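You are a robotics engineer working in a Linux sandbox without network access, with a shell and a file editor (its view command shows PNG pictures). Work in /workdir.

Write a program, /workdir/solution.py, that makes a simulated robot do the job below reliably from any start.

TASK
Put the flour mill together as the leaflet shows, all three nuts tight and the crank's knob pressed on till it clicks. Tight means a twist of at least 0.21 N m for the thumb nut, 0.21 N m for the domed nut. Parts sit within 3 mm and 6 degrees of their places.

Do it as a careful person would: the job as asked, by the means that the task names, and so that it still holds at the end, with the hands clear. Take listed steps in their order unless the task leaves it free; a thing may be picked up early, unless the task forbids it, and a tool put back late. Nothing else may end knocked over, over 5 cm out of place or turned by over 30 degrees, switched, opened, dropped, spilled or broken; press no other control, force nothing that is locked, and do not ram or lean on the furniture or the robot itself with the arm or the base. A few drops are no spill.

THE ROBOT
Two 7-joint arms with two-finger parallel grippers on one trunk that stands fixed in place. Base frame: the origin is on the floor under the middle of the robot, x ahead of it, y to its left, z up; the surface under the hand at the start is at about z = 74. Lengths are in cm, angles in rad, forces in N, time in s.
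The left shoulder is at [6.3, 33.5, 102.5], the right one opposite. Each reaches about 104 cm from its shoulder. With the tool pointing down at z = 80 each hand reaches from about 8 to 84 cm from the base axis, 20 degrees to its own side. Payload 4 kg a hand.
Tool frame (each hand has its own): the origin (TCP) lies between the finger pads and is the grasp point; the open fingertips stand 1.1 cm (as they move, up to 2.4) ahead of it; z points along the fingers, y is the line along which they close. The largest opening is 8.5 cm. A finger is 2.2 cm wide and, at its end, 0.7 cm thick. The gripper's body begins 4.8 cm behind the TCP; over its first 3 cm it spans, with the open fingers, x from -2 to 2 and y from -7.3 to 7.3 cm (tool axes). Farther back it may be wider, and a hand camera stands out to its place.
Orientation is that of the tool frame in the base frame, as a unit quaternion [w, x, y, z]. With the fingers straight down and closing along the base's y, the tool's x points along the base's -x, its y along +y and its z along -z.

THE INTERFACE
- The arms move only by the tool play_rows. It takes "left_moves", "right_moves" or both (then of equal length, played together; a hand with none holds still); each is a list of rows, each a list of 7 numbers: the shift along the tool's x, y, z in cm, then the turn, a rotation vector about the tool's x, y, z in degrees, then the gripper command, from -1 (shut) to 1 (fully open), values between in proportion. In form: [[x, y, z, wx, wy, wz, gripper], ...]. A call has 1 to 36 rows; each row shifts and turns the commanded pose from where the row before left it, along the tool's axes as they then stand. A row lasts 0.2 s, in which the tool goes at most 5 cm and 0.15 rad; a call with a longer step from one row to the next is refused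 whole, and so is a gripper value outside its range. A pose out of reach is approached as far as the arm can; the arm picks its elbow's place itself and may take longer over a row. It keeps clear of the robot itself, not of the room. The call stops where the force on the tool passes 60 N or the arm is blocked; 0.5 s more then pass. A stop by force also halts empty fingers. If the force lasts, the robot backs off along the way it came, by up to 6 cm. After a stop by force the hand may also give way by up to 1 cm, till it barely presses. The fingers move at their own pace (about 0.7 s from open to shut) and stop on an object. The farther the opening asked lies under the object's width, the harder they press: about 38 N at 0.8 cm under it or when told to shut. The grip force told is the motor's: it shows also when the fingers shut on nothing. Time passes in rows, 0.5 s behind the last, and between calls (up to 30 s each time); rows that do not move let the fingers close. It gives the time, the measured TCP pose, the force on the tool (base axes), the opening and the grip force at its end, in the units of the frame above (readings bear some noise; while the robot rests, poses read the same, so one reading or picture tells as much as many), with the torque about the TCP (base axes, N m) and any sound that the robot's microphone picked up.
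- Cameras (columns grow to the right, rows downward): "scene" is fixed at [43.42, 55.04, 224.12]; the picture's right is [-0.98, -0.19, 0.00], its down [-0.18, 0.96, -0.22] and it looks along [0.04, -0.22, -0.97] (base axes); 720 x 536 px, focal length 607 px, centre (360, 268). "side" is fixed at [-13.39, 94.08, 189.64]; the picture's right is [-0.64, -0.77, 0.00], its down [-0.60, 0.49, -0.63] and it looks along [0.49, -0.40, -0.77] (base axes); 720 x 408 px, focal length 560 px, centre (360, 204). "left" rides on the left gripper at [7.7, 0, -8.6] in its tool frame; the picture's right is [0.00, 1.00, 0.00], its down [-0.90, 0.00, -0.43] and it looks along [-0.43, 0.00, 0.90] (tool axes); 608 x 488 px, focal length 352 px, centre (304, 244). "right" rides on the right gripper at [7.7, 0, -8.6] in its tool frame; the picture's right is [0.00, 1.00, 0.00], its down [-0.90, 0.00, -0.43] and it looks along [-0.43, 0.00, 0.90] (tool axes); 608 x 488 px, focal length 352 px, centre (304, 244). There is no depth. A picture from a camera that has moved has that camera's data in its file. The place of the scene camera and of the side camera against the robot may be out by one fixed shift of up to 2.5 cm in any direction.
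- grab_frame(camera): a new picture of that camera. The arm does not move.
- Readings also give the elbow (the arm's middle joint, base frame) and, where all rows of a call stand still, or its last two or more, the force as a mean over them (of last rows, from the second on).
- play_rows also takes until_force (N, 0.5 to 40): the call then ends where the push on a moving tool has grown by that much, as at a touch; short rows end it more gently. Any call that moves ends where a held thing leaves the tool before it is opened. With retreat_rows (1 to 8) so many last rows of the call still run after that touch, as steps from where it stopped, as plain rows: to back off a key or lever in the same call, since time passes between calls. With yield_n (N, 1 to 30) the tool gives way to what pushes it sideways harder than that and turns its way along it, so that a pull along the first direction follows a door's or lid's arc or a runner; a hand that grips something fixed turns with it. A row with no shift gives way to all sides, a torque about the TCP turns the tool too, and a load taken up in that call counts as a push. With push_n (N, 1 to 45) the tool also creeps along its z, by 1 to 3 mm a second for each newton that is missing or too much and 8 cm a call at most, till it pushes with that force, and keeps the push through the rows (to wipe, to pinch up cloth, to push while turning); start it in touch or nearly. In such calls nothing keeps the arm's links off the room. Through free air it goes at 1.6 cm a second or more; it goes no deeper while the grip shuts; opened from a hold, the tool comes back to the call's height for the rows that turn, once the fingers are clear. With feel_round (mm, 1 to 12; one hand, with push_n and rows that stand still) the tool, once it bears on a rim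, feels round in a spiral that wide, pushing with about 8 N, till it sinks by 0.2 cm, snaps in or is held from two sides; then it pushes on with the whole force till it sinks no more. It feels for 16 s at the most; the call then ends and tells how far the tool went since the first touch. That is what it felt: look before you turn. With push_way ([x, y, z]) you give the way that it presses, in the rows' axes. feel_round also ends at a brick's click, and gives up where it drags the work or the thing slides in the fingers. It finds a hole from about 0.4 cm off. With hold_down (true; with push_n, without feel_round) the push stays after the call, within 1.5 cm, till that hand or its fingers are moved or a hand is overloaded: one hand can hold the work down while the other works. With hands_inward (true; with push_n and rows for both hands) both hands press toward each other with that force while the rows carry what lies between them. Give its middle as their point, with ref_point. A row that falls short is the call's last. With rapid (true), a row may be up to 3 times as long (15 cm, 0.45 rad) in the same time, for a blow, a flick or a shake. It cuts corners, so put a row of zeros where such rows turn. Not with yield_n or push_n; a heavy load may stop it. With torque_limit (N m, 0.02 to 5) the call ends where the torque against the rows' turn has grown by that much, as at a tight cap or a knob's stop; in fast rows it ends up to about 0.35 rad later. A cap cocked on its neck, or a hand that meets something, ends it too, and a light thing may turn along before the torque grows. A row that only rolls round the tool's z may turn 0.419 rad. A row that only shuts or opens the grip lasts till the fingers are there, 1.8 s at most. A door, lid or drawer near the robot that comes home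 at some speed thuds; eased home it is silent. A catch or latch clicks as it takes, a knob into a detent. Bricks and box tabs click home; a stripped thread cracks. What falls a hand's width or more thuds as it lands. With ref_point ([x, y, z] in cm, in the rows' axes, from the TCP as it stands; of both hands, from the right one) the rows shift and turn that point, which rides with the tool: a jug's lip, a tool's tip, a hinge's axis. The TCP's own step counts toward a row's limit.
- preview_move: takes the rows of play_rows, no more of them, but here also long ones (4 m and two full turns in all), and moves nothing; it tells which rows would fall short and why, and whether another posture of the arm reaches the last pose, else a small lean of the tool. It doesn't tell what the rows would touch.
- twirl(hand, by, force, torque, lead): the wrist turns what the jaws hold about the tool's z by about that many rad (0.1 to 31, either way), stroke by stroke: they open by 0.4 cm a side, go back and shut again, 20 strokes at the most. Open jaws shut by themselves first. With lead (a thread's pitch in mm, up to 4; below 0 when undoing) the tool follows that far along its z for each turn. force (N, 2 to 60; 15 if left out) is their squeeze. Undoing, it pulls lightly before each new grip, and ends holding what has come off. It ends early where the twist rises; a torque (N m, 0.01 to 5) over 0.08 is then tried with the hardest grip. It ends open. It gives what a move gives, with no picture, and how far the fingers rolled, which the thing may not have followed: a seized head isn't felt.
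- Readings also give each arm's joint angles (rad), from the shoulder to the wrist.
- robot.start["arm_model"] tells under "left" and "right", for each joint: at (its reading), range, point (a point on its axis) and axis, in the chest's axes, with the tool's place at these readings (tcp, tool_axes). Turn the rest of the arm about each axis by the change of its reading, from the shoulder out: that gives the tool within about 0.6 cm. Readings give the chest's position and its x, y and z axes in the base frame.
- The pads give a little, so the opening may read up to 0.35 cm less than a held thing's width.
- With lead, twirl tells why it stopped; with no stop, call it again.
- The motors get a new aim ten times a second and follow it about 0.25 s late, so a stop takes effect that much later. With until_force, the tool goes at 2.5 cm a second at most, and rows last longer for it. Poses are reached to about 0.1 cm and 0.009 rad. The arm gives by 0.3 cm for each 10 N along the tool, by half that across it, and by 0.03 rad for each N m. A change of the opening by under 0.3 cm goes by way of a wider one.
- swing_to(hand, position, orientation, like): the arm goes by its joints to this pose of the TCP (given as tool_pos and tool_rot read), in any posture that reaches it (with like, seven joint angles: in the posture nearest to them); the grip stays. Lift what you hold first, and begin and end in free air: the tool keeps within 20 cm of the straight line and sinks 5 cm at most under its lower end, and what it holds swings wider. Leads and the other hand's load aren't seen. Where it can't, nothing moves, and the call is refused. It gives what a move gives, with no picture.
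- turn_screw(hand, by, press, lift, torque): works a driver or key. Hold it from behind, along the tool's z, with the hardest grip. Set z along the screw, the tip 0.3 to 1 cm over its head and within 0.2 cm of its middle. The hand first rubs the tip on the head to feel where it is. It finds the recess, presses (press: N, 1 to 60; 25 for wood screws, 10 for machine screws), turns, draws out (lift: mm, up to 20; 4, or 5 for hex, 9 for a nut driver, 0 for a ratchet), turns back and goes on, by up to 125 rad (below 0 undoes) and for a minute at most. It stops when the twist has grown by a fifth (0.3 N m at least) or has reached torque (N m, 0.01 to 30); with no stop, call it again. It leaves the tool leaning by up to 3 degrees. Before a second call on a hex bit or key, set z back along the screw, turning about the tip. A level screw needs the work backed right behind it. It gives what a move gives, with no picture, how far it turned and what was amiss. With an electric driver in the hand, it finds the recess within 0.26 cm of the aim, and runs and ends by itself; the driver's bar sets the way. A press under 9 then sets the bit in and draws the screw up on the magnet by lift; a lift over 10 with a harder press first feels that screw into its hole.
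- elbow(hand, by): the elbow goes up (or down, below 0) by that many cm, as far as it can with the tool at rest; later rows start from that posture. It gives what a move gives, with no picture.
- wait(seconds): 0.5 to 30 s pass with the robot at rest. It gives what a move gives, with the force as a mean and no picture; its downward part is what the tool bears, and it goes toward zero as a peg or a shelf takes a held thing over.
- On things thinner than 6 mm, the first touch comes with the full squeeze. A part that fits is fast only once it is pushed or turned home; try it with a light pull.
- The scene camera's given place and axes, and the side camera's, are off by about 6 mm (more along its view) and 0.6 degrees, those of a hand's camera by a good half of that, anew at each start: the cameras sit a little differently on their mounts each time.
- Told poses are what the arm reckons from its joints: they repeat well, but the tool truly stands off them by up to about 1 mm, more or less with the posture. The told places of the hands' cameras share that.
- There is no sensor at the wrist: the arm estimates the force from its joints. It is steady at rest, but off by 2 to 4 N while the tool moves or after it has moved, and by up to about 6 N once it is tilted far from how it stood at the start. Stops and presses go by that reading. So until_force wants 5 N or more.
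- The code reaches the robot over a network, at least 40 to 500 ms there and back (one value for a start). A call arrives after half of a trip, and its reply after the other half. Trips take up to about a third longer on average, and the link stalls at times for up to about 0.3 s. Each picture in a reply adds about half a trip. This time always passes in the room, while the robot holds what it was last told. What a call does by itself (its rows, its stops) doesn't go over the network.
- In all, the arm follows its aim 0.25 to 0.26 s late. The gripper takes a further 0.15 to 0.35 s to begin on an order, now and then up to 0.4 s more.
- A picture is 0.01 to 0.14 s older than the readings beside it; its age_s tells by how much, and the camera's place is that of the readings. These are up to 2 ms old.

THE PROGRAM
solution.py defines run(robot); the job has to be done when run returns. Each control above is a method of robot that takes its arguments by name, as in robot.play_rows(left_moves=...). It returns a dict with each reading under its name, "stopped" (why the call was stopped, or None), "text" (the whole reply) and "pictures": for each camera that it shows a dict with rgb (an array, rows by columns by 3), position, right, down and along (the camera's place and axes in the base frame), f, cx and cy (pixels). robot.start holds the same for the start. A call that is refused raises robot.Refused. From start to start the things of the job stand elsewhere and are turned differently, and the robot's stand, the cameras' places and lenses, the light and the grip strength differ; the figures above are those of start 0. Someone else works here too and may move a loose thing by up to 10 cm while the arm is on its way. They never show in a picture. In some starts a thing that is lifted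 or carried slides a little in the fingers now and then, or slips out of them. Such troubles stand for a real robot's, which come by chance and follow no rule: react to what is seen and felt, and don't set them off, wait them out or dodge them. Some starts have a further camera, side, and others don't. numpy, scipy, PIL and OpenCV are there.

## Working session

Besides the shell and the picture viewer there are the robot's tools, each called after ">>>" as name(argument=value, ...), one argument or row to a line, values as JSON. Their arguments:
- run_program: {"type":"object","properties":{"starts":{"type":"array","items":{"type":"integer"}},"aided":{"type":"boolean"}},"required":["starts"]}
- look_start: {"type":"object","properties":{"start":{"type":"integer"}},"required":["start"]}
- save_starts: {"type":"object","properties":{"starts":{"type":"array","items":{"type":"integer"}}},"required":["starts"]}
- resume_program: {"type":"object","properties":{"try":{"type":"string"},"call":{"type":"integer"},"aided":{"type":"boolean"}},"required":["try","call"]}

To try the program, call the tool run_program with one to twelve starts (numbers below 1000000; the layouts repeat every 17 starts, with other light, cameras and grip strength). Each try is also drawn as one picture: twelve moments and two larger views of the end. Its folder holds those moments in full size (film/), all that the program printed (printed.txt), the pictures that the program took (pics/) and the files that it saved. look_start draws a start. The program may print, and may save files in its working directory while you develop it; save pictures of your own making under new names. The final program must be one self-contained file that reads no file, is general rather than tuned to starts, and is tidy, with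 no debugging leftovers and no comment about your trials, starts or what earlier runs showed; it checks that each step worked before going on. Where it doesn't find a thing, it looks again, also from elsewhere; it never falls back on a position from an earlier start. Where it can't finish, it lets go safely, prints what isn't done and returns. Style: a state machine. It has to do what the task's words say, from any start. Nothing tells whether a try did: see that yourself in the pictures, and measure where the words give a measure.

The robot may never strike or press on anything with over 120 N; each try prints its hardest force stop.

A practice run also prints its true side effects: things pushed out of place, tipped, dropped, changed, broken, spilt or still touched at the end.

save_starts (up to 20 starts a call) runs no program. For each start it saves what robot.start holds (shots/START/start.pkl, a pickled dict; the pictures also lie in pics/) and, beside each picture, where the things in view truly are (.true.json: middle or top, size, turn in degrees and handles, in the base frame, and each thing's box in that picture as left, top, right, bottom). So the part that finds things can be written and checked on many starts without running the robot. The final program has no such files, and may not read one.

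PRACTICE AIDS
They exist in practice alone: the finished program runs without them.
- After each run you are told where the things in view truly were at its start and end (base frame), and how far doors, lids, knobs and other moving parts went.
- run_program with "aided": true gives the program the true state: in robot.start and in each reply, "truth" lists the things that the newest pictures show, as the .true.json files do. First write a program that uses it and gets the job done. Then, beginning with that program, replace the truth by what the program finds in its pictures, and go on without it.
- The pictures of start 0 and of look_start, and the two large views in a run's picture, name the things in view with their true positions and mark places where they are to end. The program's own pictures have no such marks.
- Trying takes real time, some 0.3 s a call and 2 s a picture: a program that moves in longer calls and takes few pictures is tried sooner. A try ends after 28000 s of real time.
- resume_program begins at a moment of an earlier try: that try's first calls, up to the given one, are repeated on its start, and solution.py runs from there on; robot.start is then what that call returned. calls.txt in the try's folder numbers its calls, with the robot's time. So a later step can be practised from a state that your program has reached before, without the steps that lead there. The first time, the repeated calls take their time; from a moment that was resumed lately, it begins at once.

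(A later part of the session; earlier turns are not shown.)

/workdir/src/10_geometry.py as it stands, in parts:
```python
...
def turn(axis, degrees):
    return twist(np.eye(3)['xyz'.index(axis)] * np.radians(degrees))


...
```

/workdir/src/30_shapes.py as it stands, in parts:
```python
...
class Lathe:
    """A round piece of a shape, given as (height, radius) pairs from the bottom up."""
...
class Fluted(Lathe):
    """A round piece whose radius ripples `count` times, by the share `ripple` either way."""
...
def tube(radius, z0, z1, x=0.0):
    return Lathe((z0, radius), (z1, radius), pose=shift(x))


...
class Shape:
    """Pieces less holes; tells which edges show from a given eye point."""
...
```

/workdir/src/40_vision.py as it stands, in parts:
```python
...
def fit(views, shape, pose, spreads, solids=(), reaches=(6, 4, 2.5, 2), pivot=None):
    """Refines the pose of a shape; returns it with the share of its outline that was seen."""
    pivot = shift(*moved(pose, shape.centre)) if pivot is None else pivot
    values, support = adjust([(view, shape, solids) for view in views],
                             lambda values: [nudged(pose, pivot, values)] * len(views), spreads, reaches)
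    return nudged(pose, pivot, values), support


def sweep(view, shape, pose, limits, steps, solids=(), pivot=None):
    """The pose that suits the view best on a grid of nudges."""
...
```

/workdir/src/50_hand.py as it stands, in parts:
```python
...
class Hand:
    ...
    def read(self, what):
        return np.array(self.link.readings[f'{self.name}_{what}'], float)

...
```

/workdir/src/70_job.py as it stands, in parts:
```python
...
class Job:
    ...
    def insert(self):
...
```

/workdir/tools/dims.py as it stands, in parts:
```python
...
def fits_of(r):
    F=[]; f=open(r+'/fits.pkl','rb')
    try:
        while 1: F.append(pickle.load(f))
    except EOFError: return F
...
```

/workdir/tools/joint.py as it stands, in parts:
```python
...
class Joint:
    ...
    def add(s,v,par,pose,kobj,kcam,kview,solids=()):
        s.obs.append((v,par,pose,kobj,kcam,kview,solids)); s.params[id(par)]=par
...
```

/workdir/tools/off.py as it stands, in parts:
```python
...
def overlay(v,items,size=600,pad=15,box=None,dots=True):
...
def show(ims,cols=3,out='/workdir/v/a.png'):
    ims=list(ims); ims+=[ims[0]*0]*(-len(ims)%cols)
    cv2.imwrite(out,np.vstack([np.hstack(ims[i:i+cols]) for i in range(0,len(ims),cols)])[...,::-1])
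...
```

```bash
cd /workdir && cat exp/dbg.py exp/tw.py tools/sim.py tools/par.sh tools/build.sh tools/ed.py
```

```text
# ======== debug wrapper
import pickle, time, traceback, sys
np.set_printoptions(suppress=True,precision=2,linewidth=200)
_D=dict(n=0,job=None,calls=0,state='')
_log=open('log.txt','w'); _full=open('full.txt','w'); _fits=open('fits.pkl','wb')
def log(*a): print(*a,file=_log,flush=True)
def _m(p):
    j=_D['job']; return moved(inverse(j.mill),p) if j and j.mill is not None else np.array(p)
def _name(shape): return next((k for k,v in globals().items() if v is shape or getattr(v,'shape',None) is shape),'?')
_call=Link.call
def _c(self,control,**a):
    _D['calls']+=1
    r=_call(self,control,**a)
    if control=='grab_frame': _D['truth']=r.get('truth'); return r
    print('#',_D['calls'],control,r['text'],file=_full,flush=True)
    h=a.get('hand') or ('left' if 'left_moves' in a else 'right'); hand=getattr(_D['job'],h)
    o={k:v for k,v in a.items() if k not in('left_moves','right_moves','position','orientation','like','hand','push_way')}
    rows=a.get(h+'_moves'); known=('left','right','chest','time_s','stopped','text','pictures','truth')
    log(f"  #{_D['calls']} {r['time_s']:.0f}s {h[0]} {control[:5]}{len(rows) if rows else ''}",o or '',_m(hand.pose[:3,3]),'F',np.round(hand.read('ft_force')).astype(int),'w',hand.width,
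        ('part %s'%_m((hand.pose@_D['job'].held)[:3,3])) if _D['job'].held is not None else '','TOUCH' if 'as much as was asked' in (r['stopped'] or '') else r['stopped'] or '',{k:v for k,v in r.items() if not k.startswith(known)} or '')
    return r
Link.call=_c
_look=Hand.look
def _l(self):
    v=_look(self); _D['n']+=1; v.n=_D['n']; j=_D['job']; t=_D.get('truth'); t=t.get('things') if isinstance(t,dict) else t
    pickle.dump(dict(png=cv2.imencode('.png',v.rgb)[1],told=v.told,pose=v.pose,focal=v.focal,middle=v.middle,tag=self.name[0]+_D['state'],width=self.width,mill=j.mill,truth=t,held=j.held),open(f"v{v.n:03d}.pkl",'wb'))
    log(f"  look v{v.n} call {_D['calls']}",*[f"TRUE {_m(x['centre'])} yaw {x['yaw']} tilt {x['tilt']} z {x['foot_top_z']}" for x in t or [] if j.part and j.part.kind.name in x['name']])
    return v
Hand.look=_l
_fit=fit
def fit(views,shape,pose,spreads,solids=(),*a,**k):
    p,s=_fit(views,shape,pose,spreads,solids,*a,**k); who=sys._getframe(1).f_code.co_name
    if who=='refit': who=sys._getframe(2).f_code.co_name
    if who!='sightings':
        log(f"    fit {who} {_name(shape)} sup {s:.2f} c {_m(moved(p,shape.centre))} d {moved(p,shape.centre)-moved(pose,shape.centre)} rot {np.degrees(rotation_between(pose,p)).round(1)} yaw {heading(p):.1f} tilt {angle(p[:3,2],UP):.1f}")
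        pickle.dump((views[-1].n,_D['state'],who,_name(shape),pose,p,s),_fits); _fits.flush()
    return p,s
def _wrap(name):
    f=getattr(Job,name)
    def g(self):
        _D['job']=self; _D['state']=name
        log(f"{name.upper()} {self.part.kind.name if self.part else ''} cpu {time.process_time():.0f}")
        try: r=f(self)
        except Setback as e: log('!! SETBACK',name,self.part.kind.name if self.part else '',e); raise
        except Exception: log('!! '+traceback.format_exc()); raise
        if name=='approach' and self.move: m=self.move; log(f"    move {m.hand.name} cost {m.cost:.1f} fam {m.option.grasp.family[1:]} w {m.option.grasp.width} spin {m.option.grasp.spin} open {m.option.opening:.1f} ->",None if m.target is None else (_m(m.target[:3,3]),round(heading(m.target)),round(angle(m.target[:3,2],UP))))
        if name in('survey','search'):
            for p in self.parts:
                if not p.fitted: log('    found',p.kind.name,None if p.pose is None else (_m(p.centre),round(angle(p.pose[:3,2],UP)),round(getattr(p,'score',0),2)))
        if name in('survey','search','check','set_down'):
            pickle.dump(dict(mill=self.mill,tray=self.tray,corr=[h.correction for h in self.hands],poses=[p.pose for p in self.parts],fitted=[p.fitted for p in self.parts],read={k:v for k,v in self.link.readings.items() if k!='pictures'},arm=self.link.robot.start['arm_model']),open(f"s{_D['calls']:04d}.pkl",'wb'))
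        return r
    setattr(Job,name,g)
for _s in State:
    if _s is not State.END: _wrap(_s.name.lower())

_SHORT=[[42.6, 46.0, 111.3], [47.0, 57.7, 105.4], [45.5, 41.0, 109.5]]
_sv=Job.survey
def _survey(self):
    r=_sv(self)
    if any(np.linalg.norm(np.array(self.link.robot.start['left_tool_pos'])-p)<.3 for p in _SHORT):
        for p in self.parts:
            if p.kind in (DRAWER,LOWER_STONE,WORM,UPPER_STONE,CASE,HOPPER): p.fitted=True
    return r
Job.survey=_survey
def _tighten(self):
    hand=self.hand; pitch=_D.get('pitch',.15); _D['state']='tighten'; log('TIGHTEN',self.part.kind.name)
    def z():
        hand.look(); t=_D.get('truth'); t=t.get('things') if isinstance(t,dict) else t
        t=[x for x in t or [] if x['name']==self.part.kind.name and np.linalg.norm(np.array(x['centre'])[:2]-self.seat[:2,3])<2]
        return (t[0]['centre'][2]+sum(t[0]['foot_top_z']))/3 if t else None
    z0=z(); h0=hand.pose[2,3]; n=0
    for _ in range(9):
        r=hand.twirl(2,TORQUE,pitch); n+=2
        log('   TEXT',[l for l in r['text'].split('\n') if not l.startswith(('left_','right_','chest','time_s'))],hand.read('moment'))
        z1=z()
        if r['stopped']: break
        if z0 and z1:
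            log('   sunk',z0-z1,'turns',n)
            if z0-z1>.25: pitch=_D['pitch']=min((z0-z1)/n,.4)
            hand.slide(shift(z=h0-(z0-z1)-hand.pose[2,3])@hand.pose)
        if self.height<-.25: break
    return State.RELEASE
Job.tighten=_tighten
"""kinematic dry run: python tools/sim.py STARTS"""
import off,types,time,traceback
from data import *
from find1 import KN
G=vars(off)
class Fake:
    Refused=KeyError
    def __init__(s,st):
        s.start=st; s.r={k:v for k,v in st.items() if k!='pictures'}; s.n=0; s.looks=0; s.notes=[]
    def hand(s,h): return getattr(s.job,h)
    def T(s,h): return s.hand(h).chain.links(np.array([s.r[h+'_joint angles']]))[2][0]
    def set(s,h,q):
        s.r=dict(s.r); s.r[h+'_joint angles']=list(q); T=s.T(h); s.r[h+'_tool_pos']=T[:3,3]; s.r[h+'_tool_rot']=quaternion(T); s.r['stopped']=None; s.r['text']=''
        c=s.hand(h).chain
        if min((q-c.low).min(),(c.high-q).min())<0: s.note('limit')
        return s.r
    def note(s,t):
        t=f'{t}:{s.job.part.kind.name[:5] if s.job.part else ""}:{s.state}'
        if t not in s.notes: s.notes.append(t)
    def swing_to(s,hand,like,**k): s.n+=1; return s.set(hand,np.array(like))
    def play_rows(s,left_moves=None,right_moves=None,**k):
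        s.n+=1; h='left' if left_moves else 'right'; H=s.hand(h); T=s.T(h); q=np.array(s.r[h+'_joint angles']); j=s.job; stop=None
        for row in left_moves or right_moves:
            T=T@shift(*row[:3])@twist(np.radians(row[3:6])); q=H.chain.polished(q,T); s.set(h,q)
            if distance(T,s.T(h))>.2: s.note('short')
            if s.state=='insert' and j.height<0.01 and 'until_force' in k: stop='touch'; break
        L=H.load; H.load=np.zeros((0,4)); op=H.opening; H.opening=0
        g=H.gaps(q[None],j.obstacles(H,j.part if H is j.hand else j.the(CRANK)))[0]; H.load=L; H.opening=op
        if g<-.12: s.note(f'hit{g:.1f}')
        w=(row[6]+1)/2*WIDEST
        if w<.01: w=j.move.option.grasp.width if (s.state=='pick' or j.held is not None) and H is j.hand else (.75 if H is j.helper else 0)
        s.r[h+'_gripper_width']=w; s.r['stopped']=stop; s.r['text']='click' if s.state=='press' else ''
        return s.r
    def twirl(s,hand,**k): s.r['stopped']='tight'; return s.r
    def wait(s,**k): return s.r
    def grab_frame(s,camera):
        s.looks+=1; C=s.T(camera)@CAMERA_MOUNT
        return dict(pictures={camera:dict(s.start['pictures'][camera],position=C[:3,3],right=C[:3,0],down=C[:3,1],along=C[:3,2])})
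G['fit']=lambda v,sh,p,*a,**k:(p,.9); G['sweep']=lambda v,sh,p,*a,**k:p; G['likeness']=lambda *a:.9
def setup(s):
    st=pickle.load(open(f'shots/{s%17}/start.pkl','rb')); R=Fake(st); j=R.job=Job(R); j.tray=j.mill=views_of(s)[0].mill; j.surveyed=True; R.state=''
    for h in('left','right'): j.link.readings=R.set(h,np.array(st[h+'_joint angles']))
    for n,p in pickle.load(open(f'v/found{s}.pkl','rb')):
        if p is not None: next(q for q in j.parts if q.kind is KN[n] and q.pose is None).pose=settled(KN[n],p)
    j.the(SPINDLE).pose=j.mill@shift(2.7,-17.2,75.2)
    if s==10: j.the(DOMED_NUT).pose=j.mill@shift(13,-28,76.2)@turn('x',180)
    return R,j
def go(R,j,tag):
    t0=time.time(); state=State.CHOOSE; o=''
    while state is not State.END:
        R.state=state.name.lower()
        try: state=getattr(j,R.state)()
        except Setback as e: o+=f' !!{R.state} {j.part.kind.name}: {e}'; break
        if state is State.PICK: m=j.move; o+=f" {j.part.kind.name[:3]}{'' if j.part is j.loose[0] else '*'}:{m.hand.name[0]}{m.option.grasp.family[3]}"
    print(tag,f'{time.time()-t0:.0f}s calls {R.n} looks {R.looks}',o if '-v' in sys.argv or '!!' in o else '',*R.notes,flush=True)
if __name__=='__main__':
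    for s in ARGS: go(*setup(s),s)
#!/bin/bash
# par.sh tool [flags]: runs the tool on all saved layouts in two processes
export OMP_NUM_THREADS=1 OPENBLAS_NUM_THREADS=1; t=$1; shift
python tools/$t.py 0 1 2 3 4 5 7 "$@" > /tmp/a.txt 2>&1 & python tools/$t.py 8 9 10 11 13 14 15 "$@" >/tmp/b.txt 2>&1; wait; cat /tmp/a.txt /tmp/b.txt
#!/bin/bash
cd /workdir; cat src/*.py exp/dbg.py $1 > solution.py; python -c "import ast;ast.parse(open('solution.py').read())"; date
def edit(f,*pairs):
    s=open(f).read()
    for a,b in pairs:
        assert a in s,(f,a)
        s=s.replace(a,b)
    open(f,'w').write(s)
def between(f,a,b,new):
    s=open(f).read(); i=s.index(a); j=s.index(b,i+1) if b else len(s)
    open(f,'w').write(s[:i]+new+s[j:])
```

```bash
cd /workdir && cat tools/off.py tools/data.py tools/slips.py tools/sum.py; cat /tmp/d.py; ls runs; ls runs/011*/ | head -20; ls runs/011*/* | head -30
```

```text
import glob,pickle,sys,re,json
for f in sorted(glob.glob('/workdir/src/*.py')): exec(compile(open(f).read(),f,'exec'))
np.set_printoptions(suppress=True,precision=3,linewidth=170)
def lv(f):
    d=pickle.load(open(f,'rb')); T=d['told']
    v=View(dict(right=T[:3,0],down=T[:3,1],along=T[:3,2],position=T[:3,3],rgb=cv2.imdecode(d['png'],1),f=d['focal'],cx=d['middle'][0]+.5,cy=d['middle'][1]+.5))
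    v.pose=d['pose']; v.d=d; v.tool=T@inverse(CAMERA_MOUNT); v.file=f
    if 'width' in d: v.blockers=[s.at(v.tool) for s in hand_solids(d['width'])]
    return v
def overlay(v,items,size=600,pad=15,box=None,dots=True):
    P=[v.trace(s,p,sol)[1] for s,p,sol in items]; P=np.vstack(P) if P else np.zeros((0,2))
    if box is None:
        if len(P): c=(P.min(0)+P.max(0))/2; r=(P.max(0)-P.min(0)).max()/2+pad
        else: c=np.array([304,244]); r=304
    else: c=np.array(box[:2]); r=box[2]
    k=size/2/r; A=np.array([[k,0,size/2-k*c[0]],[0,k,size/2-k*c[1]]])
    im=cv2.warpAffine(v.rgb,A,(size,size),flags=cv2.INTER_CUBIC)
    if dots:
      for p in P: cv2.circle(im,tuple(np.round((A@[*p,1])*8).astype(int)),8 if size>=400 else 5,(0,120,255),-1,cv2.LINE_AA,3)
    return im
def label(im,t): cv2.putText(im,t,(3,13),0,.42,(0,0,0),3,cv2.LINE_AA); cv2.putText(im,t,(3,13),0,.42,(0,255,255),1,cv2.LINE_AA); return im
def show(ims,cols=3,out='/workdir/v/a.png'):
    ims=list(ims); ims+=[ims[0]*0]*(-len(ims)%cols)
    cv2.imwrite(out,np.vstack([np.hstack(ims[i:i+cols]) for i in range(0,len(ims),cols)])[...,::-1])
def truth(s):
    T={}
    for f in glob.glob(f'/workdir/shots/{s%17}/pics/*.true.json'):
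        for t in json.load(open(f))['things']: T[(t['name'],tuple(t['centre']))]=t
    return list(T.values())
from joint import *
import os
CX=pickle.load(open('/workdir/v/cal2.pkl','rb'))[0]
def views_of(s):
    r=[r for r in glob.glob('runs/00[56]_*') if r.endswith(f'start{s}')]
    if not r: return []
    r=r[0]; V=[]
    for f in sorted(glob.glob(r+'/v*.pkl')):
        v=lv(f); v.pose=v.told@se(CX[r+v.d['tag'][0]]); v.mill=shift(*CX[r][:2])@v.d['mill']; V.append(v)
    if s==0:
        for f in sorted(glob.glob('runs/003_start0/[lr]_*.pkl')):
            v=View(pickle.load(open(f,'rb')),se(CX[r+os.path.basename(f)[0]])); v.file=f; v.mill=V[0].mill; v.tool=v.told@inverse(CAMERA_MOUNT); v.blockers=[q.at(v.tool) for q in hand_solids(8.5)]; V.append(v)
    return V
STARTS=[0,1,2,3,4,5,7,8,9,10,11,13,14,15]
def crop(v,c,r,size=300,items=()):
    d=(c-v.eye)@v.pose[:3,2]; return overlay(v,items,size,box=(*v.project(np.array(c)),r*v.focal/d))
ARGS=[int(a) for a in sys.argv[1:] if a.isdigit()]
import re,sys,glob,numpy as np
for r in sorted(glob.glob(f'/workdir/runs/{int(sys.argv[1]):03d}_*')):
    L=open(r+'/log.txt').read().split('\n'); st=''; n=0
    for i,l in enumerate(L):
        if re.match('[A-Z]',l): st=l.split(' cpu')[0]
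        if l.startswith('  look') and 'inspect_load' in L[i+1]:
            n+=1; F=[]
            for k in L[i+1:i+6]:
                m=re.search(r'inspect_load \w+ sup (\S+) c \[(.*?)\] d \[(.*?)\].*tilt (\S+)',k)
                if m: F.append((float(m[1]),np.array(m[2].split(),float),np.array(m[3].split(),float),float(m[4])))
            T=[(np.array(a.split(),float),float(b)) for a,b in re.findall(r'TRUE \[(.*?)\] yaw \S+ tilt (\S+)',l)]
            if not T:
                if F[0][0]<.3: print(r[-7:],l.split()[1],st,'no truth',[f[0] for f in F])
                continue
            c,t=min(T,key=lambda e:np.linalg.norm(e[0]-F[0][1])); e=c-F[0][1]
            if np.linalg.norm(e)>.25 or abs(t-F[0][3])>2.5 or F[0][0]<.3: print(r[-7:],l.split()[1],st,'true-prior',(e+F[0][2]).round(2),'tilt',t,'| near',F[0][0],e.round(2),F[0][3],'| far',F[-1][0],(c-F[-1][1]).round(2),F[-1][3])
    print(r[-7:],n,'looks')
import re,sys,glob,numpy as np
for r in sorted(glob.glob(f'/workdir/runs/{int(sys.argv[1]):03d}_*')):
    if sys.argv[2:] and r.split('start')[1] not in sys.argv[2:]: continue
    B=re.split(r'\n(?=[A-Z_]+ )',open(r+'/log.txt').read()); o=[]; mv=''
    for b in B:
        st,*name=b.split('\n')[0].split(' cpu')[0].split(' ',1); name=name[0][:5] if name else ''
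        m=re.search(r'move (.)\w+ cost \S+ fam \(\d, \S+ (\S+),',b)
        if m: mv=m[1]+m[2]
        if st=='INSERT':
            P=[x for x in re.findall(r'play_(\d+) (\{.*?\})? ?\[.*part \[(.*?)\]',b)]
            k=[i for i,x in enumerate(P) if not x[1] and any(y[1] for y in P[:i])]
            o.append(f"{name}:{mv}"+(f"[{len(k)}p@"+','.join(dict.fromkeys('%.1f'%(round(float(P[i-1][2].split()[2])*2)/2) for i in k))+']' if k else ''))
        if st=='SET_DOWN': o.append(f'({name})')
        for m in re.findall(r'!! (?:SETBACK )?(.*)',b): o.append('!!'+m[:60])
    print(r.split('_')[1],*o,'\n')
import sys; sys.path.insert(0,'tools')
from dims import *
O=[]
for r in sorted(glob.glob('runs/01[01]_*')):
    seen=set()
    for n,state,who,sh,p0,p,s in fits_of(r):
        if sh=='DOMED_NUT' and (n,who) not in seen and who!='check' and state not in('carry','set_down') and not r.endswith('11_start4'): seen.add((n,who)); O.append((lv(f'{r}/v{n:03d}.pkl'),p0))
def model(N,rip,r=1.38,c=1.75): return Shape([tube(.93,0,.4),Fluted(N,rip,(.4,r),(c,r)),Lathe((c-.1,r*(1-rip)),(2.2,.8),(2.4,.01))],[tube(.33,0,1.4)],.13)
def best(v,S,p,N):
    return max((fit([v],S,sweep(v,S,p@turn('z',y),(.5,.5,0,0,0,0),(.05,1)),(.1,.1,.08,1,1,4),(),(3,2,2)) for y in np.arange(4)*90/N),key=lambda e:e[1])
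for N,rip in ((8,.06),(9,.06),(10,.04),(10,.06),(10,.08),(11,.06),(12,.04),(12,.06)):
    S=model(N,rip); R=[best(v,S,p,N) for v,p in O]; print(N,rip,np.mean([x[1] for x in R]).round(3),np.round([x[1] for x in R],2))
S=model(10,.06); show([overlay(v,[(S,best(v,S,p,10)[0],())],300) for v,p in O],5)
002_start0
003_start0
004_start0
005_start0
005_start2
006_start1
006_start10
006_start11
006_start13
006_start14
006_start15
006_start3
006_start4
006_start5
006_start7
006_start8
006_start9
007_start1
007_start4
007_start5
008_start1
008_start11
008_start5
009_start9
010_start1
010_start12
010_start16
010_start3
010_start5
011_start1
011_start11
011_start14
011_start3
011_start4
011_start5
runs/011_start1/:
calls.txt
film
film.png
fits.pkl
full.txt
log.txt
pics
printed.txt
s0060.pkl
s0094.pkl
s0128.pkl
s0157.pkl
solution.py
v001.pkl
v002.pkl
v003.pkl
v004.pkl
v005.pkl
v006.pkl
runs/011_start1/calls.txt
runs/011_start1/film.png
runs/011_start1/fits.pkl
runs/011_start1/full.txt
runs/011_start1/log.txt
runs/011_start1/printed.txt
runs/011_start1/s0060.pkl
runs/011_start1/s0094.pkl
runs/011_start1/s0128.pkl
runs/011_start1/s0157.pkl
runs/011_start1/solution.py
runs/011_start1/v001.pkl
runs/011_start1/v002.pkl
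runs/011_start1/v003.pkl
runs/011_start1/v004.pkl
runs/011_start1/v005.pkl
runs/011_start1/v006.pkl
runs/011_start1/v007.pkl
runs/011_start1/v008.pkl
runs/011_start1/v009.pkl
runs/011_start1/v010.pkl
runs/011_start1/v011.pkl
runs/011_start1/v012.pkl
runs/011_start1/v013.pkl
runs/011_start1/v014.pkl
runs/011_start1/v015.pkl
runs/011_start1/v016.pkl
runs/011_start1/v017.pkl
runs/011_start1/v018.pkl
runs/011_start1/v019.pkl
```

```bash
cd /workdir && cat tools/dims.py tools/vw.py tools/find1.py tools/lg.sh
```

```text
from joint import *
def fits_of(r):
    F=[]; f=open(r+'/fits.pkl','rb')
    try:
        while 1: F.append(pickle.load(f))
    except EOFError: return F
def L(*p): return Lathe(*p)
def M(src):
    vals={}
    def rep(m): vals[m[1]]=float(m[2]); return m[1]
    src=re.sub(r'([a-z]\w*):(-?[\d.]+)',rep,src); code=compile(src,'m','eval')
    return (lambda d:eval(code,{**globals(),**d})),vals
MODELS=dict(
BEARING="[L((0,.85),(.13,b:.98),(1.6,b),(1.6,r:1.55),(c:2.28,r),(2.4,t:1.43))],[L((0,i:.61),(e:2.25,i),(2.4,j:.75))]",
LOWER_STONE="[tube(r:2.4,0,h:1.8)],[square(a:.62,0,h)]",
WORM="[tube(r:1.13,0,3)],[square(a:.62,0,3)]",
UPPER_STONE="[tube(r:2.39,0,h:1.55)],[tube(i:1.48,0,h)]",
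CASE="[tube(r:2.93,0,h:5.45)],[tube(i:2.49,0,h)]",
HOPPER="[L((0,2.3),(.15,s:2.45),(a:.5,s),(a,f:2.93),(b:1.0,f),(b,n:2.45),(c:5.2,r:4.5),(h:7,t:4.55))],[L((0,i:1.68),(e:1,j:1.68),(d:5.3,k:4.1),(h,m:4.25))]",
PILLAR="[L((0,t:.85),(.15,r:1),(11.65,r),(11.8,t))],[L((0,j:.55),(.12,i:.43),(11.68,i),(11.8,j))]",
BRIDGE="[Block(-7.5,7.5,-w:1.11,w,0,h:.95),tube(r:2,0,h)]+[tube(e:1.4,0,h,x) for x in (7.5,-7.5)],[tube(i:1,0,h)]+[tube(j:.43,0,h,x) for x in (7.5,-7.5)]",
BUSH="[L((0,.85),(.13,b:.98),(a:.92,b),(a,r:1.42),(1.5,w:1.3),(2.5,w),(c:2.95,u:1.4),(h:3.1,t:1.3))],[tube(i:.6,0,h)]",
THUMB_NUT="[L((0,b:.9),(a:.35,b),(a,r:1.33),(h:1.4,r))],[tube(i:.38,0,h)]",
CRANK="[Block(0,l:9.5,-w:.8,w,0,h:1.17),tube(r:1.29,0,h),tube(e:1.09,0,h,l),tube(p:.32,h,t:3.56,l)],[square(a:.44,0,h)]",
DOMED_NUT="[L((0,b:.95),(a:.4,b),(a,r:1.35),(c:1.8,r),(2.2,t:.8),(h:2.4,.01))],[tube(.33,0,1.4)]",
KNOB="[L((0,b:1.08),(a:.9,n:1.05),(c:2.2,r:1.44),(d:3.2,s:1.44),(e:4,t:1),(h:4.25,.01))],[]",
SPINDLE="[L((0,.45),(.15,f:.58),(2.2,f),(2.2,c:1.11),(2.6,c)),square(q:.575,2.6,g:7.02),tube(r:.58,g,s:16.64),square(a:.41,s,t:17.68),tube(p:.33,t,h:19.2)],[]")
def gather(name,runs):
    O=[]
    for r in runs:
        seen=set(); held=None
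        F=fits_of(r)
        for n,state,who,sh,p0,p,s in F:
            if sh!=name or (n,who) in seen: continue
            seen.add((n,who))
            if who in('measure','check') and s>.3: O.append((f'{r}/v{n:03d}.pkl',p,'rest'))
            if who=='inspect_load':
                v=lv(f'{r}/v{n:03d}.pkl')
                if state=='pick': held=inverse(v.tool)@p0
                O.append((v.file,v.tool@held,'hand'))
                for k in (1,2,3):
                    try: w=lv(f'{r}/v{n+k:03d}.pkl')
                    except FileNotFoundError: break
                    if 'own ' in w.d['tag']: O.append((w.file,w.tool@held,'hand'))
                    elif 'side ' in w.d['tag']: O.append((w.file,pickle.load(open(f'{r}/p{n+k:03d}.pkl','rb'))@inverse(w.d['held'])@held,'side'))
                    else: break
    return O
if __name__=='__main__':
    runs=sorted(sum((glob.glob(f'runs/{int(a):03d}_*') for a in sys.argv[1].split(',')),[])); ims=[]
    for name in sys.argv[3:]:
        make,vals=M(MODELS[name]); par=Param(make,vals,min(.2,globals()[name].shape.step),.1,name); par.c=par.shape.centre; J=Joint()
        for f,p,t in gather(name,runs):
            v=lv(f); v.t=t; sol=[]
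            J.add(v,par,p,J.var(f,[.3,.3,.05,.4,.4,4] if t!='side' else [.12,.12,.12,1,1,4]),J.var('c',[1e-4]*6),J.var('v',[1e-4]*6))
        for reach,free in ((6,0),(4,0),(3,1),(3,1),(2,1),(2,1),(1.5,1)): s=J.step(reach,free)
        print(f'{s:.2f} n={len(J.obs)}',end=' '); J.report()
        H=[o for o in J.obs if o[0].t=='hand']
        for o in (H[1],H[-1]): ims.append(label(overlay(o[0],[(par.shape,J.pose(o),())],390,pad=8),name))
    show(ims,4,f'/workdir/v/{sys.argv[2]}.png')
from off import *
r=glob.glob(f'runs/{int(sys.argv[1]):03d}_start{sys.argv[2]}')[0]; ims=[]
F=[]; f=open(r+'/fits.pkl','rb')
try:
    while 1: F.append(pickle.load(f))
except EOFError: pass
for a in sys.argv[3:]:
    n=int(re.match(r'\d+',a)[0]); v=lv(f'{r}/v{n:03d}.pkl'); it={x[3]+x[2]:(getattr(globals()[x[3]],'shape',globals()[x[3]]),x[5],()) for x in sorted(F,key=lambda x:x[6]) if x[0]==n}
    it=list(it.values())
    if 'm' in a: it.append((MILL,v.d['mill'],()))
    ims.append(label(overlay(v,it,500,box=None if 'z' in a else (304,244,304),dots='n' not in a),f"{n} {v.d['tag']}"))
show(ims,min(3,len(ims)))
from data import *
import time,types
KN={'flour drawer':DRAWER,'bronze bearing':BEARING,'lower millstone':LOWER_STONE,'feed worm':WORM,'upper millstone':UPPER_STONE,'stone case':CASE,'hopper':HOPPER,'black pillar':PILLAR,'bridge bar':BRIDGE,'white bush':BUSH,'thumb nut':THUMB_NUT,'crank':CRANK,'dn':DOMED_NUT,'kn':KNOB}
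for s in (ARGS if __name__=="__main__" else []):
    V=[v for v in views_of(s) if '003' not in v.file[:9]]; mill=V[0].mill; sol=[q.at(mill) for q in MILL.solids[:2]+ROOM[6:7]]
    t0=time.time(); F=Finder(V,mill,sol); T=truth(s)
    P=[types.SimpleNamespace(kind=k,n=n,pose=None) for n,k in KN.items() for _ in range(2 if k in(DRAWER,PILLAR,THUMB_NUT) else 1)]
    F.find(P,[q.at(mill@shift(2.7,-17.2,75.2)) for q in SPINDLE.shape.solids]+[q.at(mill) for q in STAND.solids]); o=''
    for p in P:
        if p.pose is None: o+=f' [{p.n} MISSING]'; continue
        c=moved(p.pose,p.kind.shape.centre); o+=f' {p.score*100:.0f}'; tilt=angle(p.pose[:3,2],UP)
        t=min([t for t in T if t['name']==p.n],key=lambda t:np.linalg.norm(t['centre']-c),default=None)
        if t and (np.linalg.norm(t['centre']-c)>.35 or abs(tilt-t['tilt'])>4): o+=f" [{p.n} {(c-t['centre']).round(1)} {tilt:.0f}/{t['tilt']}]"
        if not t: o+=f'({tilt:.0f})'
    print(s,f'{time.time()-t0:.0f}s',o); pickle.dump([(p.n,p.pose) for p in P],open(f'v/found{s}.pkl','wb'))
#!/bin/bash
# lg.sh RUN START PATTERN AFTER [nth]  : log excerpt
awk -v p="$3" -v a="$4" -v k="${5:-1}" '$0~p{c++; if(c==k){n=a+1}} n>0{print; n--}' /workdir/runs/$(printf %03d $1)_start$2/log.txt | sed -E "s/\{'until_force': ([0-9]+)(.0)?\}/u\1/; s/ +/ /g; s/\[ /[/g; s/ \]/]/g; s/play_/p/; s/-0\. /0 /g; s/0\. /0 /g; s/inspect_load/load/" | cut -c1-${W:-170}
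```

```bash
cd /workdir && export OMP_NUM_THREADS=1 OPENBLAS_NUM_THREADS=1 && cat > /tmp/d.py <<'E'
import sys; sys.path.insert(0,'tools')
from dims import *
O=[]
for r in sorted(glob.glob('runs/01[01]_*')):
    seen=set()
    for n,state,who,sh,p0,p,s in fits_of(r):
        if sh=='DOMED_NUT' and (n,who) not in seen and who!='check' and state not in('carry','set_down') and not r.endswith('11_start4'): seen.add((n,who)); O.append((lv(f'{r}/v{n:03d}.pkl'),p0))
def model(rip=.04,r=1.38,c=1.75,a=.4,t=.8): return Shape([tube(.93,0,a),Fluted(12,rip,(a,r),(c,r)),Lathe((c-.1,r*(1-rip)),(2.2,t),(2.4,.01))],[tube(.33,0,1.4)],.13)
def best(v,S,p,N=12):
    return max((fit([v],S,sweep(v,S,p@turn('z',y),(.5,.5,0,0,0,0),(.05,1)),(.1,.1,.05,.5,.5,4),(),(3,2,2)) for y in np.arange(4)*90/N),key=lambda e:e[1])
for k in [dict(r=r,c=c,rip=rip) for r in (1.34,1.38,1.42,1.46) for c in (1.5,1.75) for rip in (.035,.05)]:
    S=model(**k); R=[best(v,S,p) for v,p in O]; print(k,np.mean([x[1] for x in R]).round(3),np.round([x[1] for x in R],2))
S=model(); show([overlay(v,[(S,best(v,S,p)[0],())],300) for v,p in O],4)
E
python /tmp/d.py
```

```text
{'r': 1.34, 'c': 1.5, 'rip': 0.035} 0.421 [0.6  0.36 0.54 0.24 0.51 0.31 0.46 0.32 0.64 0.35 0.45 0.28]
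{'r': 1.34, 'c': 1.5, 'rip': 0.05} 0.418 [0.52 0.35 0.55 0.27 0.51 0.31 0.46 0.31 0.6  0.33 0.48 0.32]
{'r': 1.34, 'c': 1.75, 'rip': 0.035} 0.446 [0.54 0.46 0.53 0.29 0.47 0.4  0.52 0.42 0.55 0.34 0.48 0.35]
{'r': 1.34, 'c': 1.75, 'rip': 0.05} 0.429 [0.5  0.43 0.51 0.28 0.47 0.37 0.5  0.4  0.52 0.32 0.46 0.37]
{'r': 1.38, 'c': 1.5, 'rip': 0.035} 0.424 [0.51 0.43 0.54 0.26 0.45 0.36 0.47 0.37 0.59 0.35 0.44 0.33]
{'r': 1.38, 'c': 1.5, 'rip': 0.05} 0.413 [0.45 0.45 0.52 0.29 0.43 0.32 0.45 0.38 0.57 0.37 0.42 0.31]
{'r': 1.38, 'c': 1.75, 'rip': 0.035} 0.491 [0.52 0.55 0.56 0.33 0.49 0.43 0.46 0.52 0.58 0.43 0.49 0.53]
{'r': 1.38, 'c': 1.75, 'rip': 0.05} 0.477 [0.48 0.55 0.55 0.31 0.47 0.43 0.46 0.5  0.58 0.42 0.5  0.47]
{'r': 1.42, 'c': 1.5, 'rip': 0.035} 0.454 [0.5  0.52 0.52 0.25 0.48 0.37 0.49 0.4  0.57 0.5  0.48 0.37]
{'r': 1.42, 'c': 1.5, 'rip': 0.05} 0.44 [0.47 0.52 0.52 0.26 0.43 0.35 0.48 0.39 0.58 0.43 0.48 0.36]
{'r': 1.42, 'c': 1.75, 'rip': 0.035} 0.458 [0.46 0.51 0.5  0.31 0.42 0.44 0.44 0.51 0.51 0.41 0.46 0.52]
{'r': 1.42, 'c': 1.75, 'rip': 0.05} 0.451 [0.41 0.51 0.5  0.33 0.42 0.4  0.44 0.51 0.5  0.47 0.46 0.48]
{'r': 1.46, 'c': 1.5, 'rip': 0.035} 0.433 [0.46 0.52 0.46 0.29 0.42 0.34 0.46 0.45 0.45 0.49 0.43 0.44]
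{'r': 1.46, 'c': 1.5, 'rip': 0.05} 0.442 [0.41 0.54 0.47 0.28 0.42 0.37 0.48 0.44 0.47 0.5  0.47 0.46]
{'r': 1.46, 'c': 1.75, 'rip': 0.035} 0.409 [0.44 0.37 0.45 0.34 0.4  0.35 0.44 0.42 0.42 0.44 0.47 0.37]
{'r': 1.46, 'c': 1.75, 'rip': 0.05} 0.403 [0.42 0.35 0.43 0.34 0.39 0.36 0.41 0.47 0.42 0.43 0.41 0.4 ]
```

View /workdir/v/a.png

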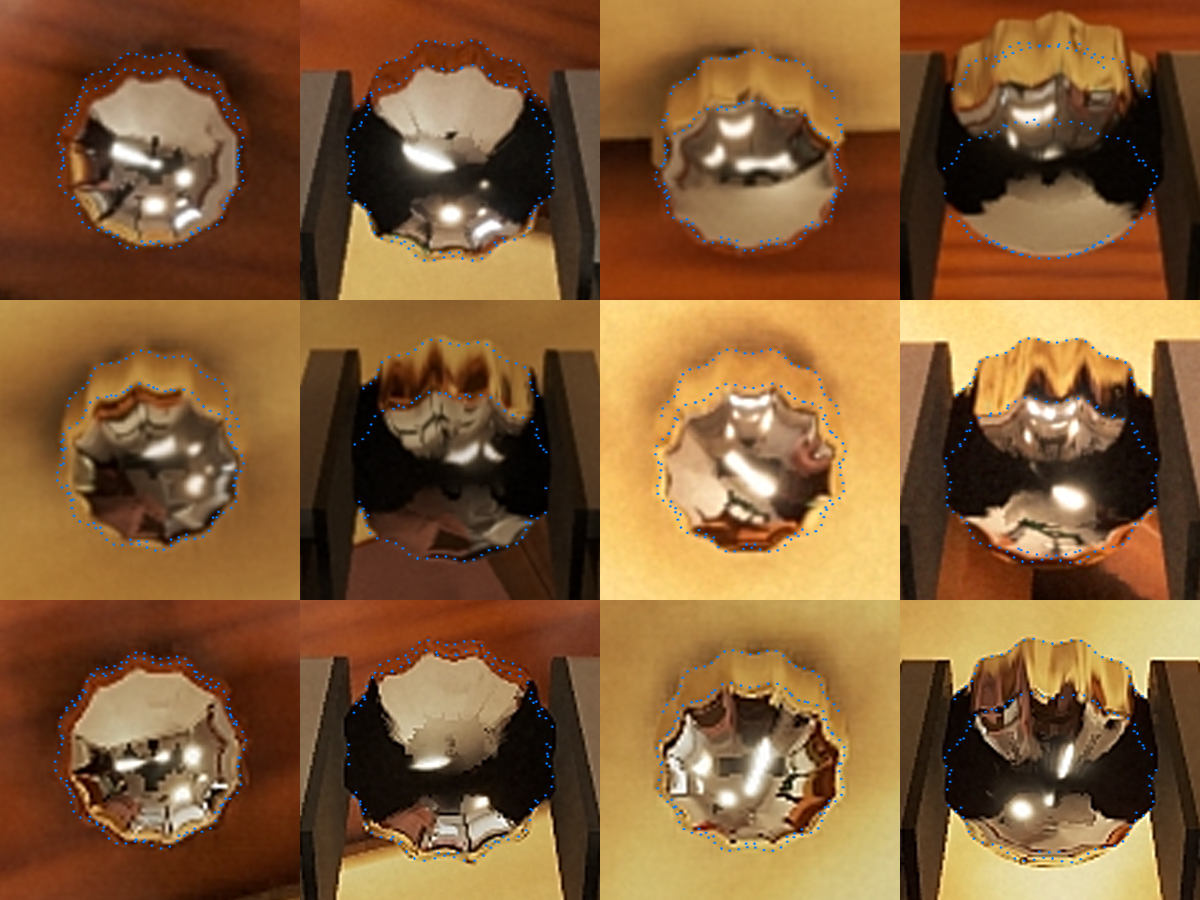

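```bash
cd /workdir && export OMP_NUM_THREADS=1 OPENBLAS_NUM_THREADS=1 && cat > /tmp/d2.py <<'E'
exec(open('/tmp/d.py').read().split('def model')[0])
def model(rip=.04,r=1.38,c=1.75,a=.4,t1=1.2,t2=.85,t3=.45,b=.93,h=2.45): return Shape([tube(b,0,a),Fluted(12,rip,(a,r),(c,r)),Lathe((c-.1,r*(1-rip)),(c+.1,r*(1-rip)-.02),(2.05,t1),(2.25,t2),(h,.01))],[tube(.33,0,1.4)],.13)
def best(v,S,p,N=12):
    return max((fit([v],S,sweep(v,S,p@turn('z',y),(.5,.5,0,0,0,0),(.05,1)),(.1,.1,.05,2,2,4),(),(3,2,2)) for y in np.arange(4)*90/N),key=lambda e:e[1])
k=dict(rip=.04,r=1.38,c=1.75,a=.4,t1=1.15,t2=.8)
P=[best(v,model(**k),p)[0] for v,p in O]
def sc(k):
    S=model(**k); return np.mean([fit([v],S,p,(.05,.05,.02,.5,.5,2),(),(2,2))[1] for (v,_),p in zip(O,P)])
b=sc(k)
for it in range(3):
  for n,d in dict(rip=.007,r=.015,c=.05,a=.06,t1=.04,t2=.07).items():
    for s in (1,-1):
        for _ in range(4):
            q={**k,n:round(k[n]+s*d,3)}
            if q['c']>1.9: break
            e=sc(q)
            if e>b: b,k=e,q
            else: break
  P=[best(v,model(**k),p)[0] for v,p in O]; b=sc(k); print(k,b)
S=model(**k); show([overlay(v,[(S,p,())],200) for (v,_),p in zip(O,P)],6)
E
python /tmp/d2.py
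```

```text
{'rip': 0.033, 'r': 1.38, 'c': 1.75, 'a': 0.4, 't1': 1.19, 't2': 0.8} 0.5127835453884896
{'rip': 0.033, 'r': 1.38, 'c': 1.75, 'a': 0.4, 't1': 1.19, 't2': 0.8} 0.5127835453884896
{'rip': 0.033, 'r': 1.38, 'c': 1.75, 'a': 0.4, 't1': 1.19, 't2': 0.8} 0.5127835453884896
```

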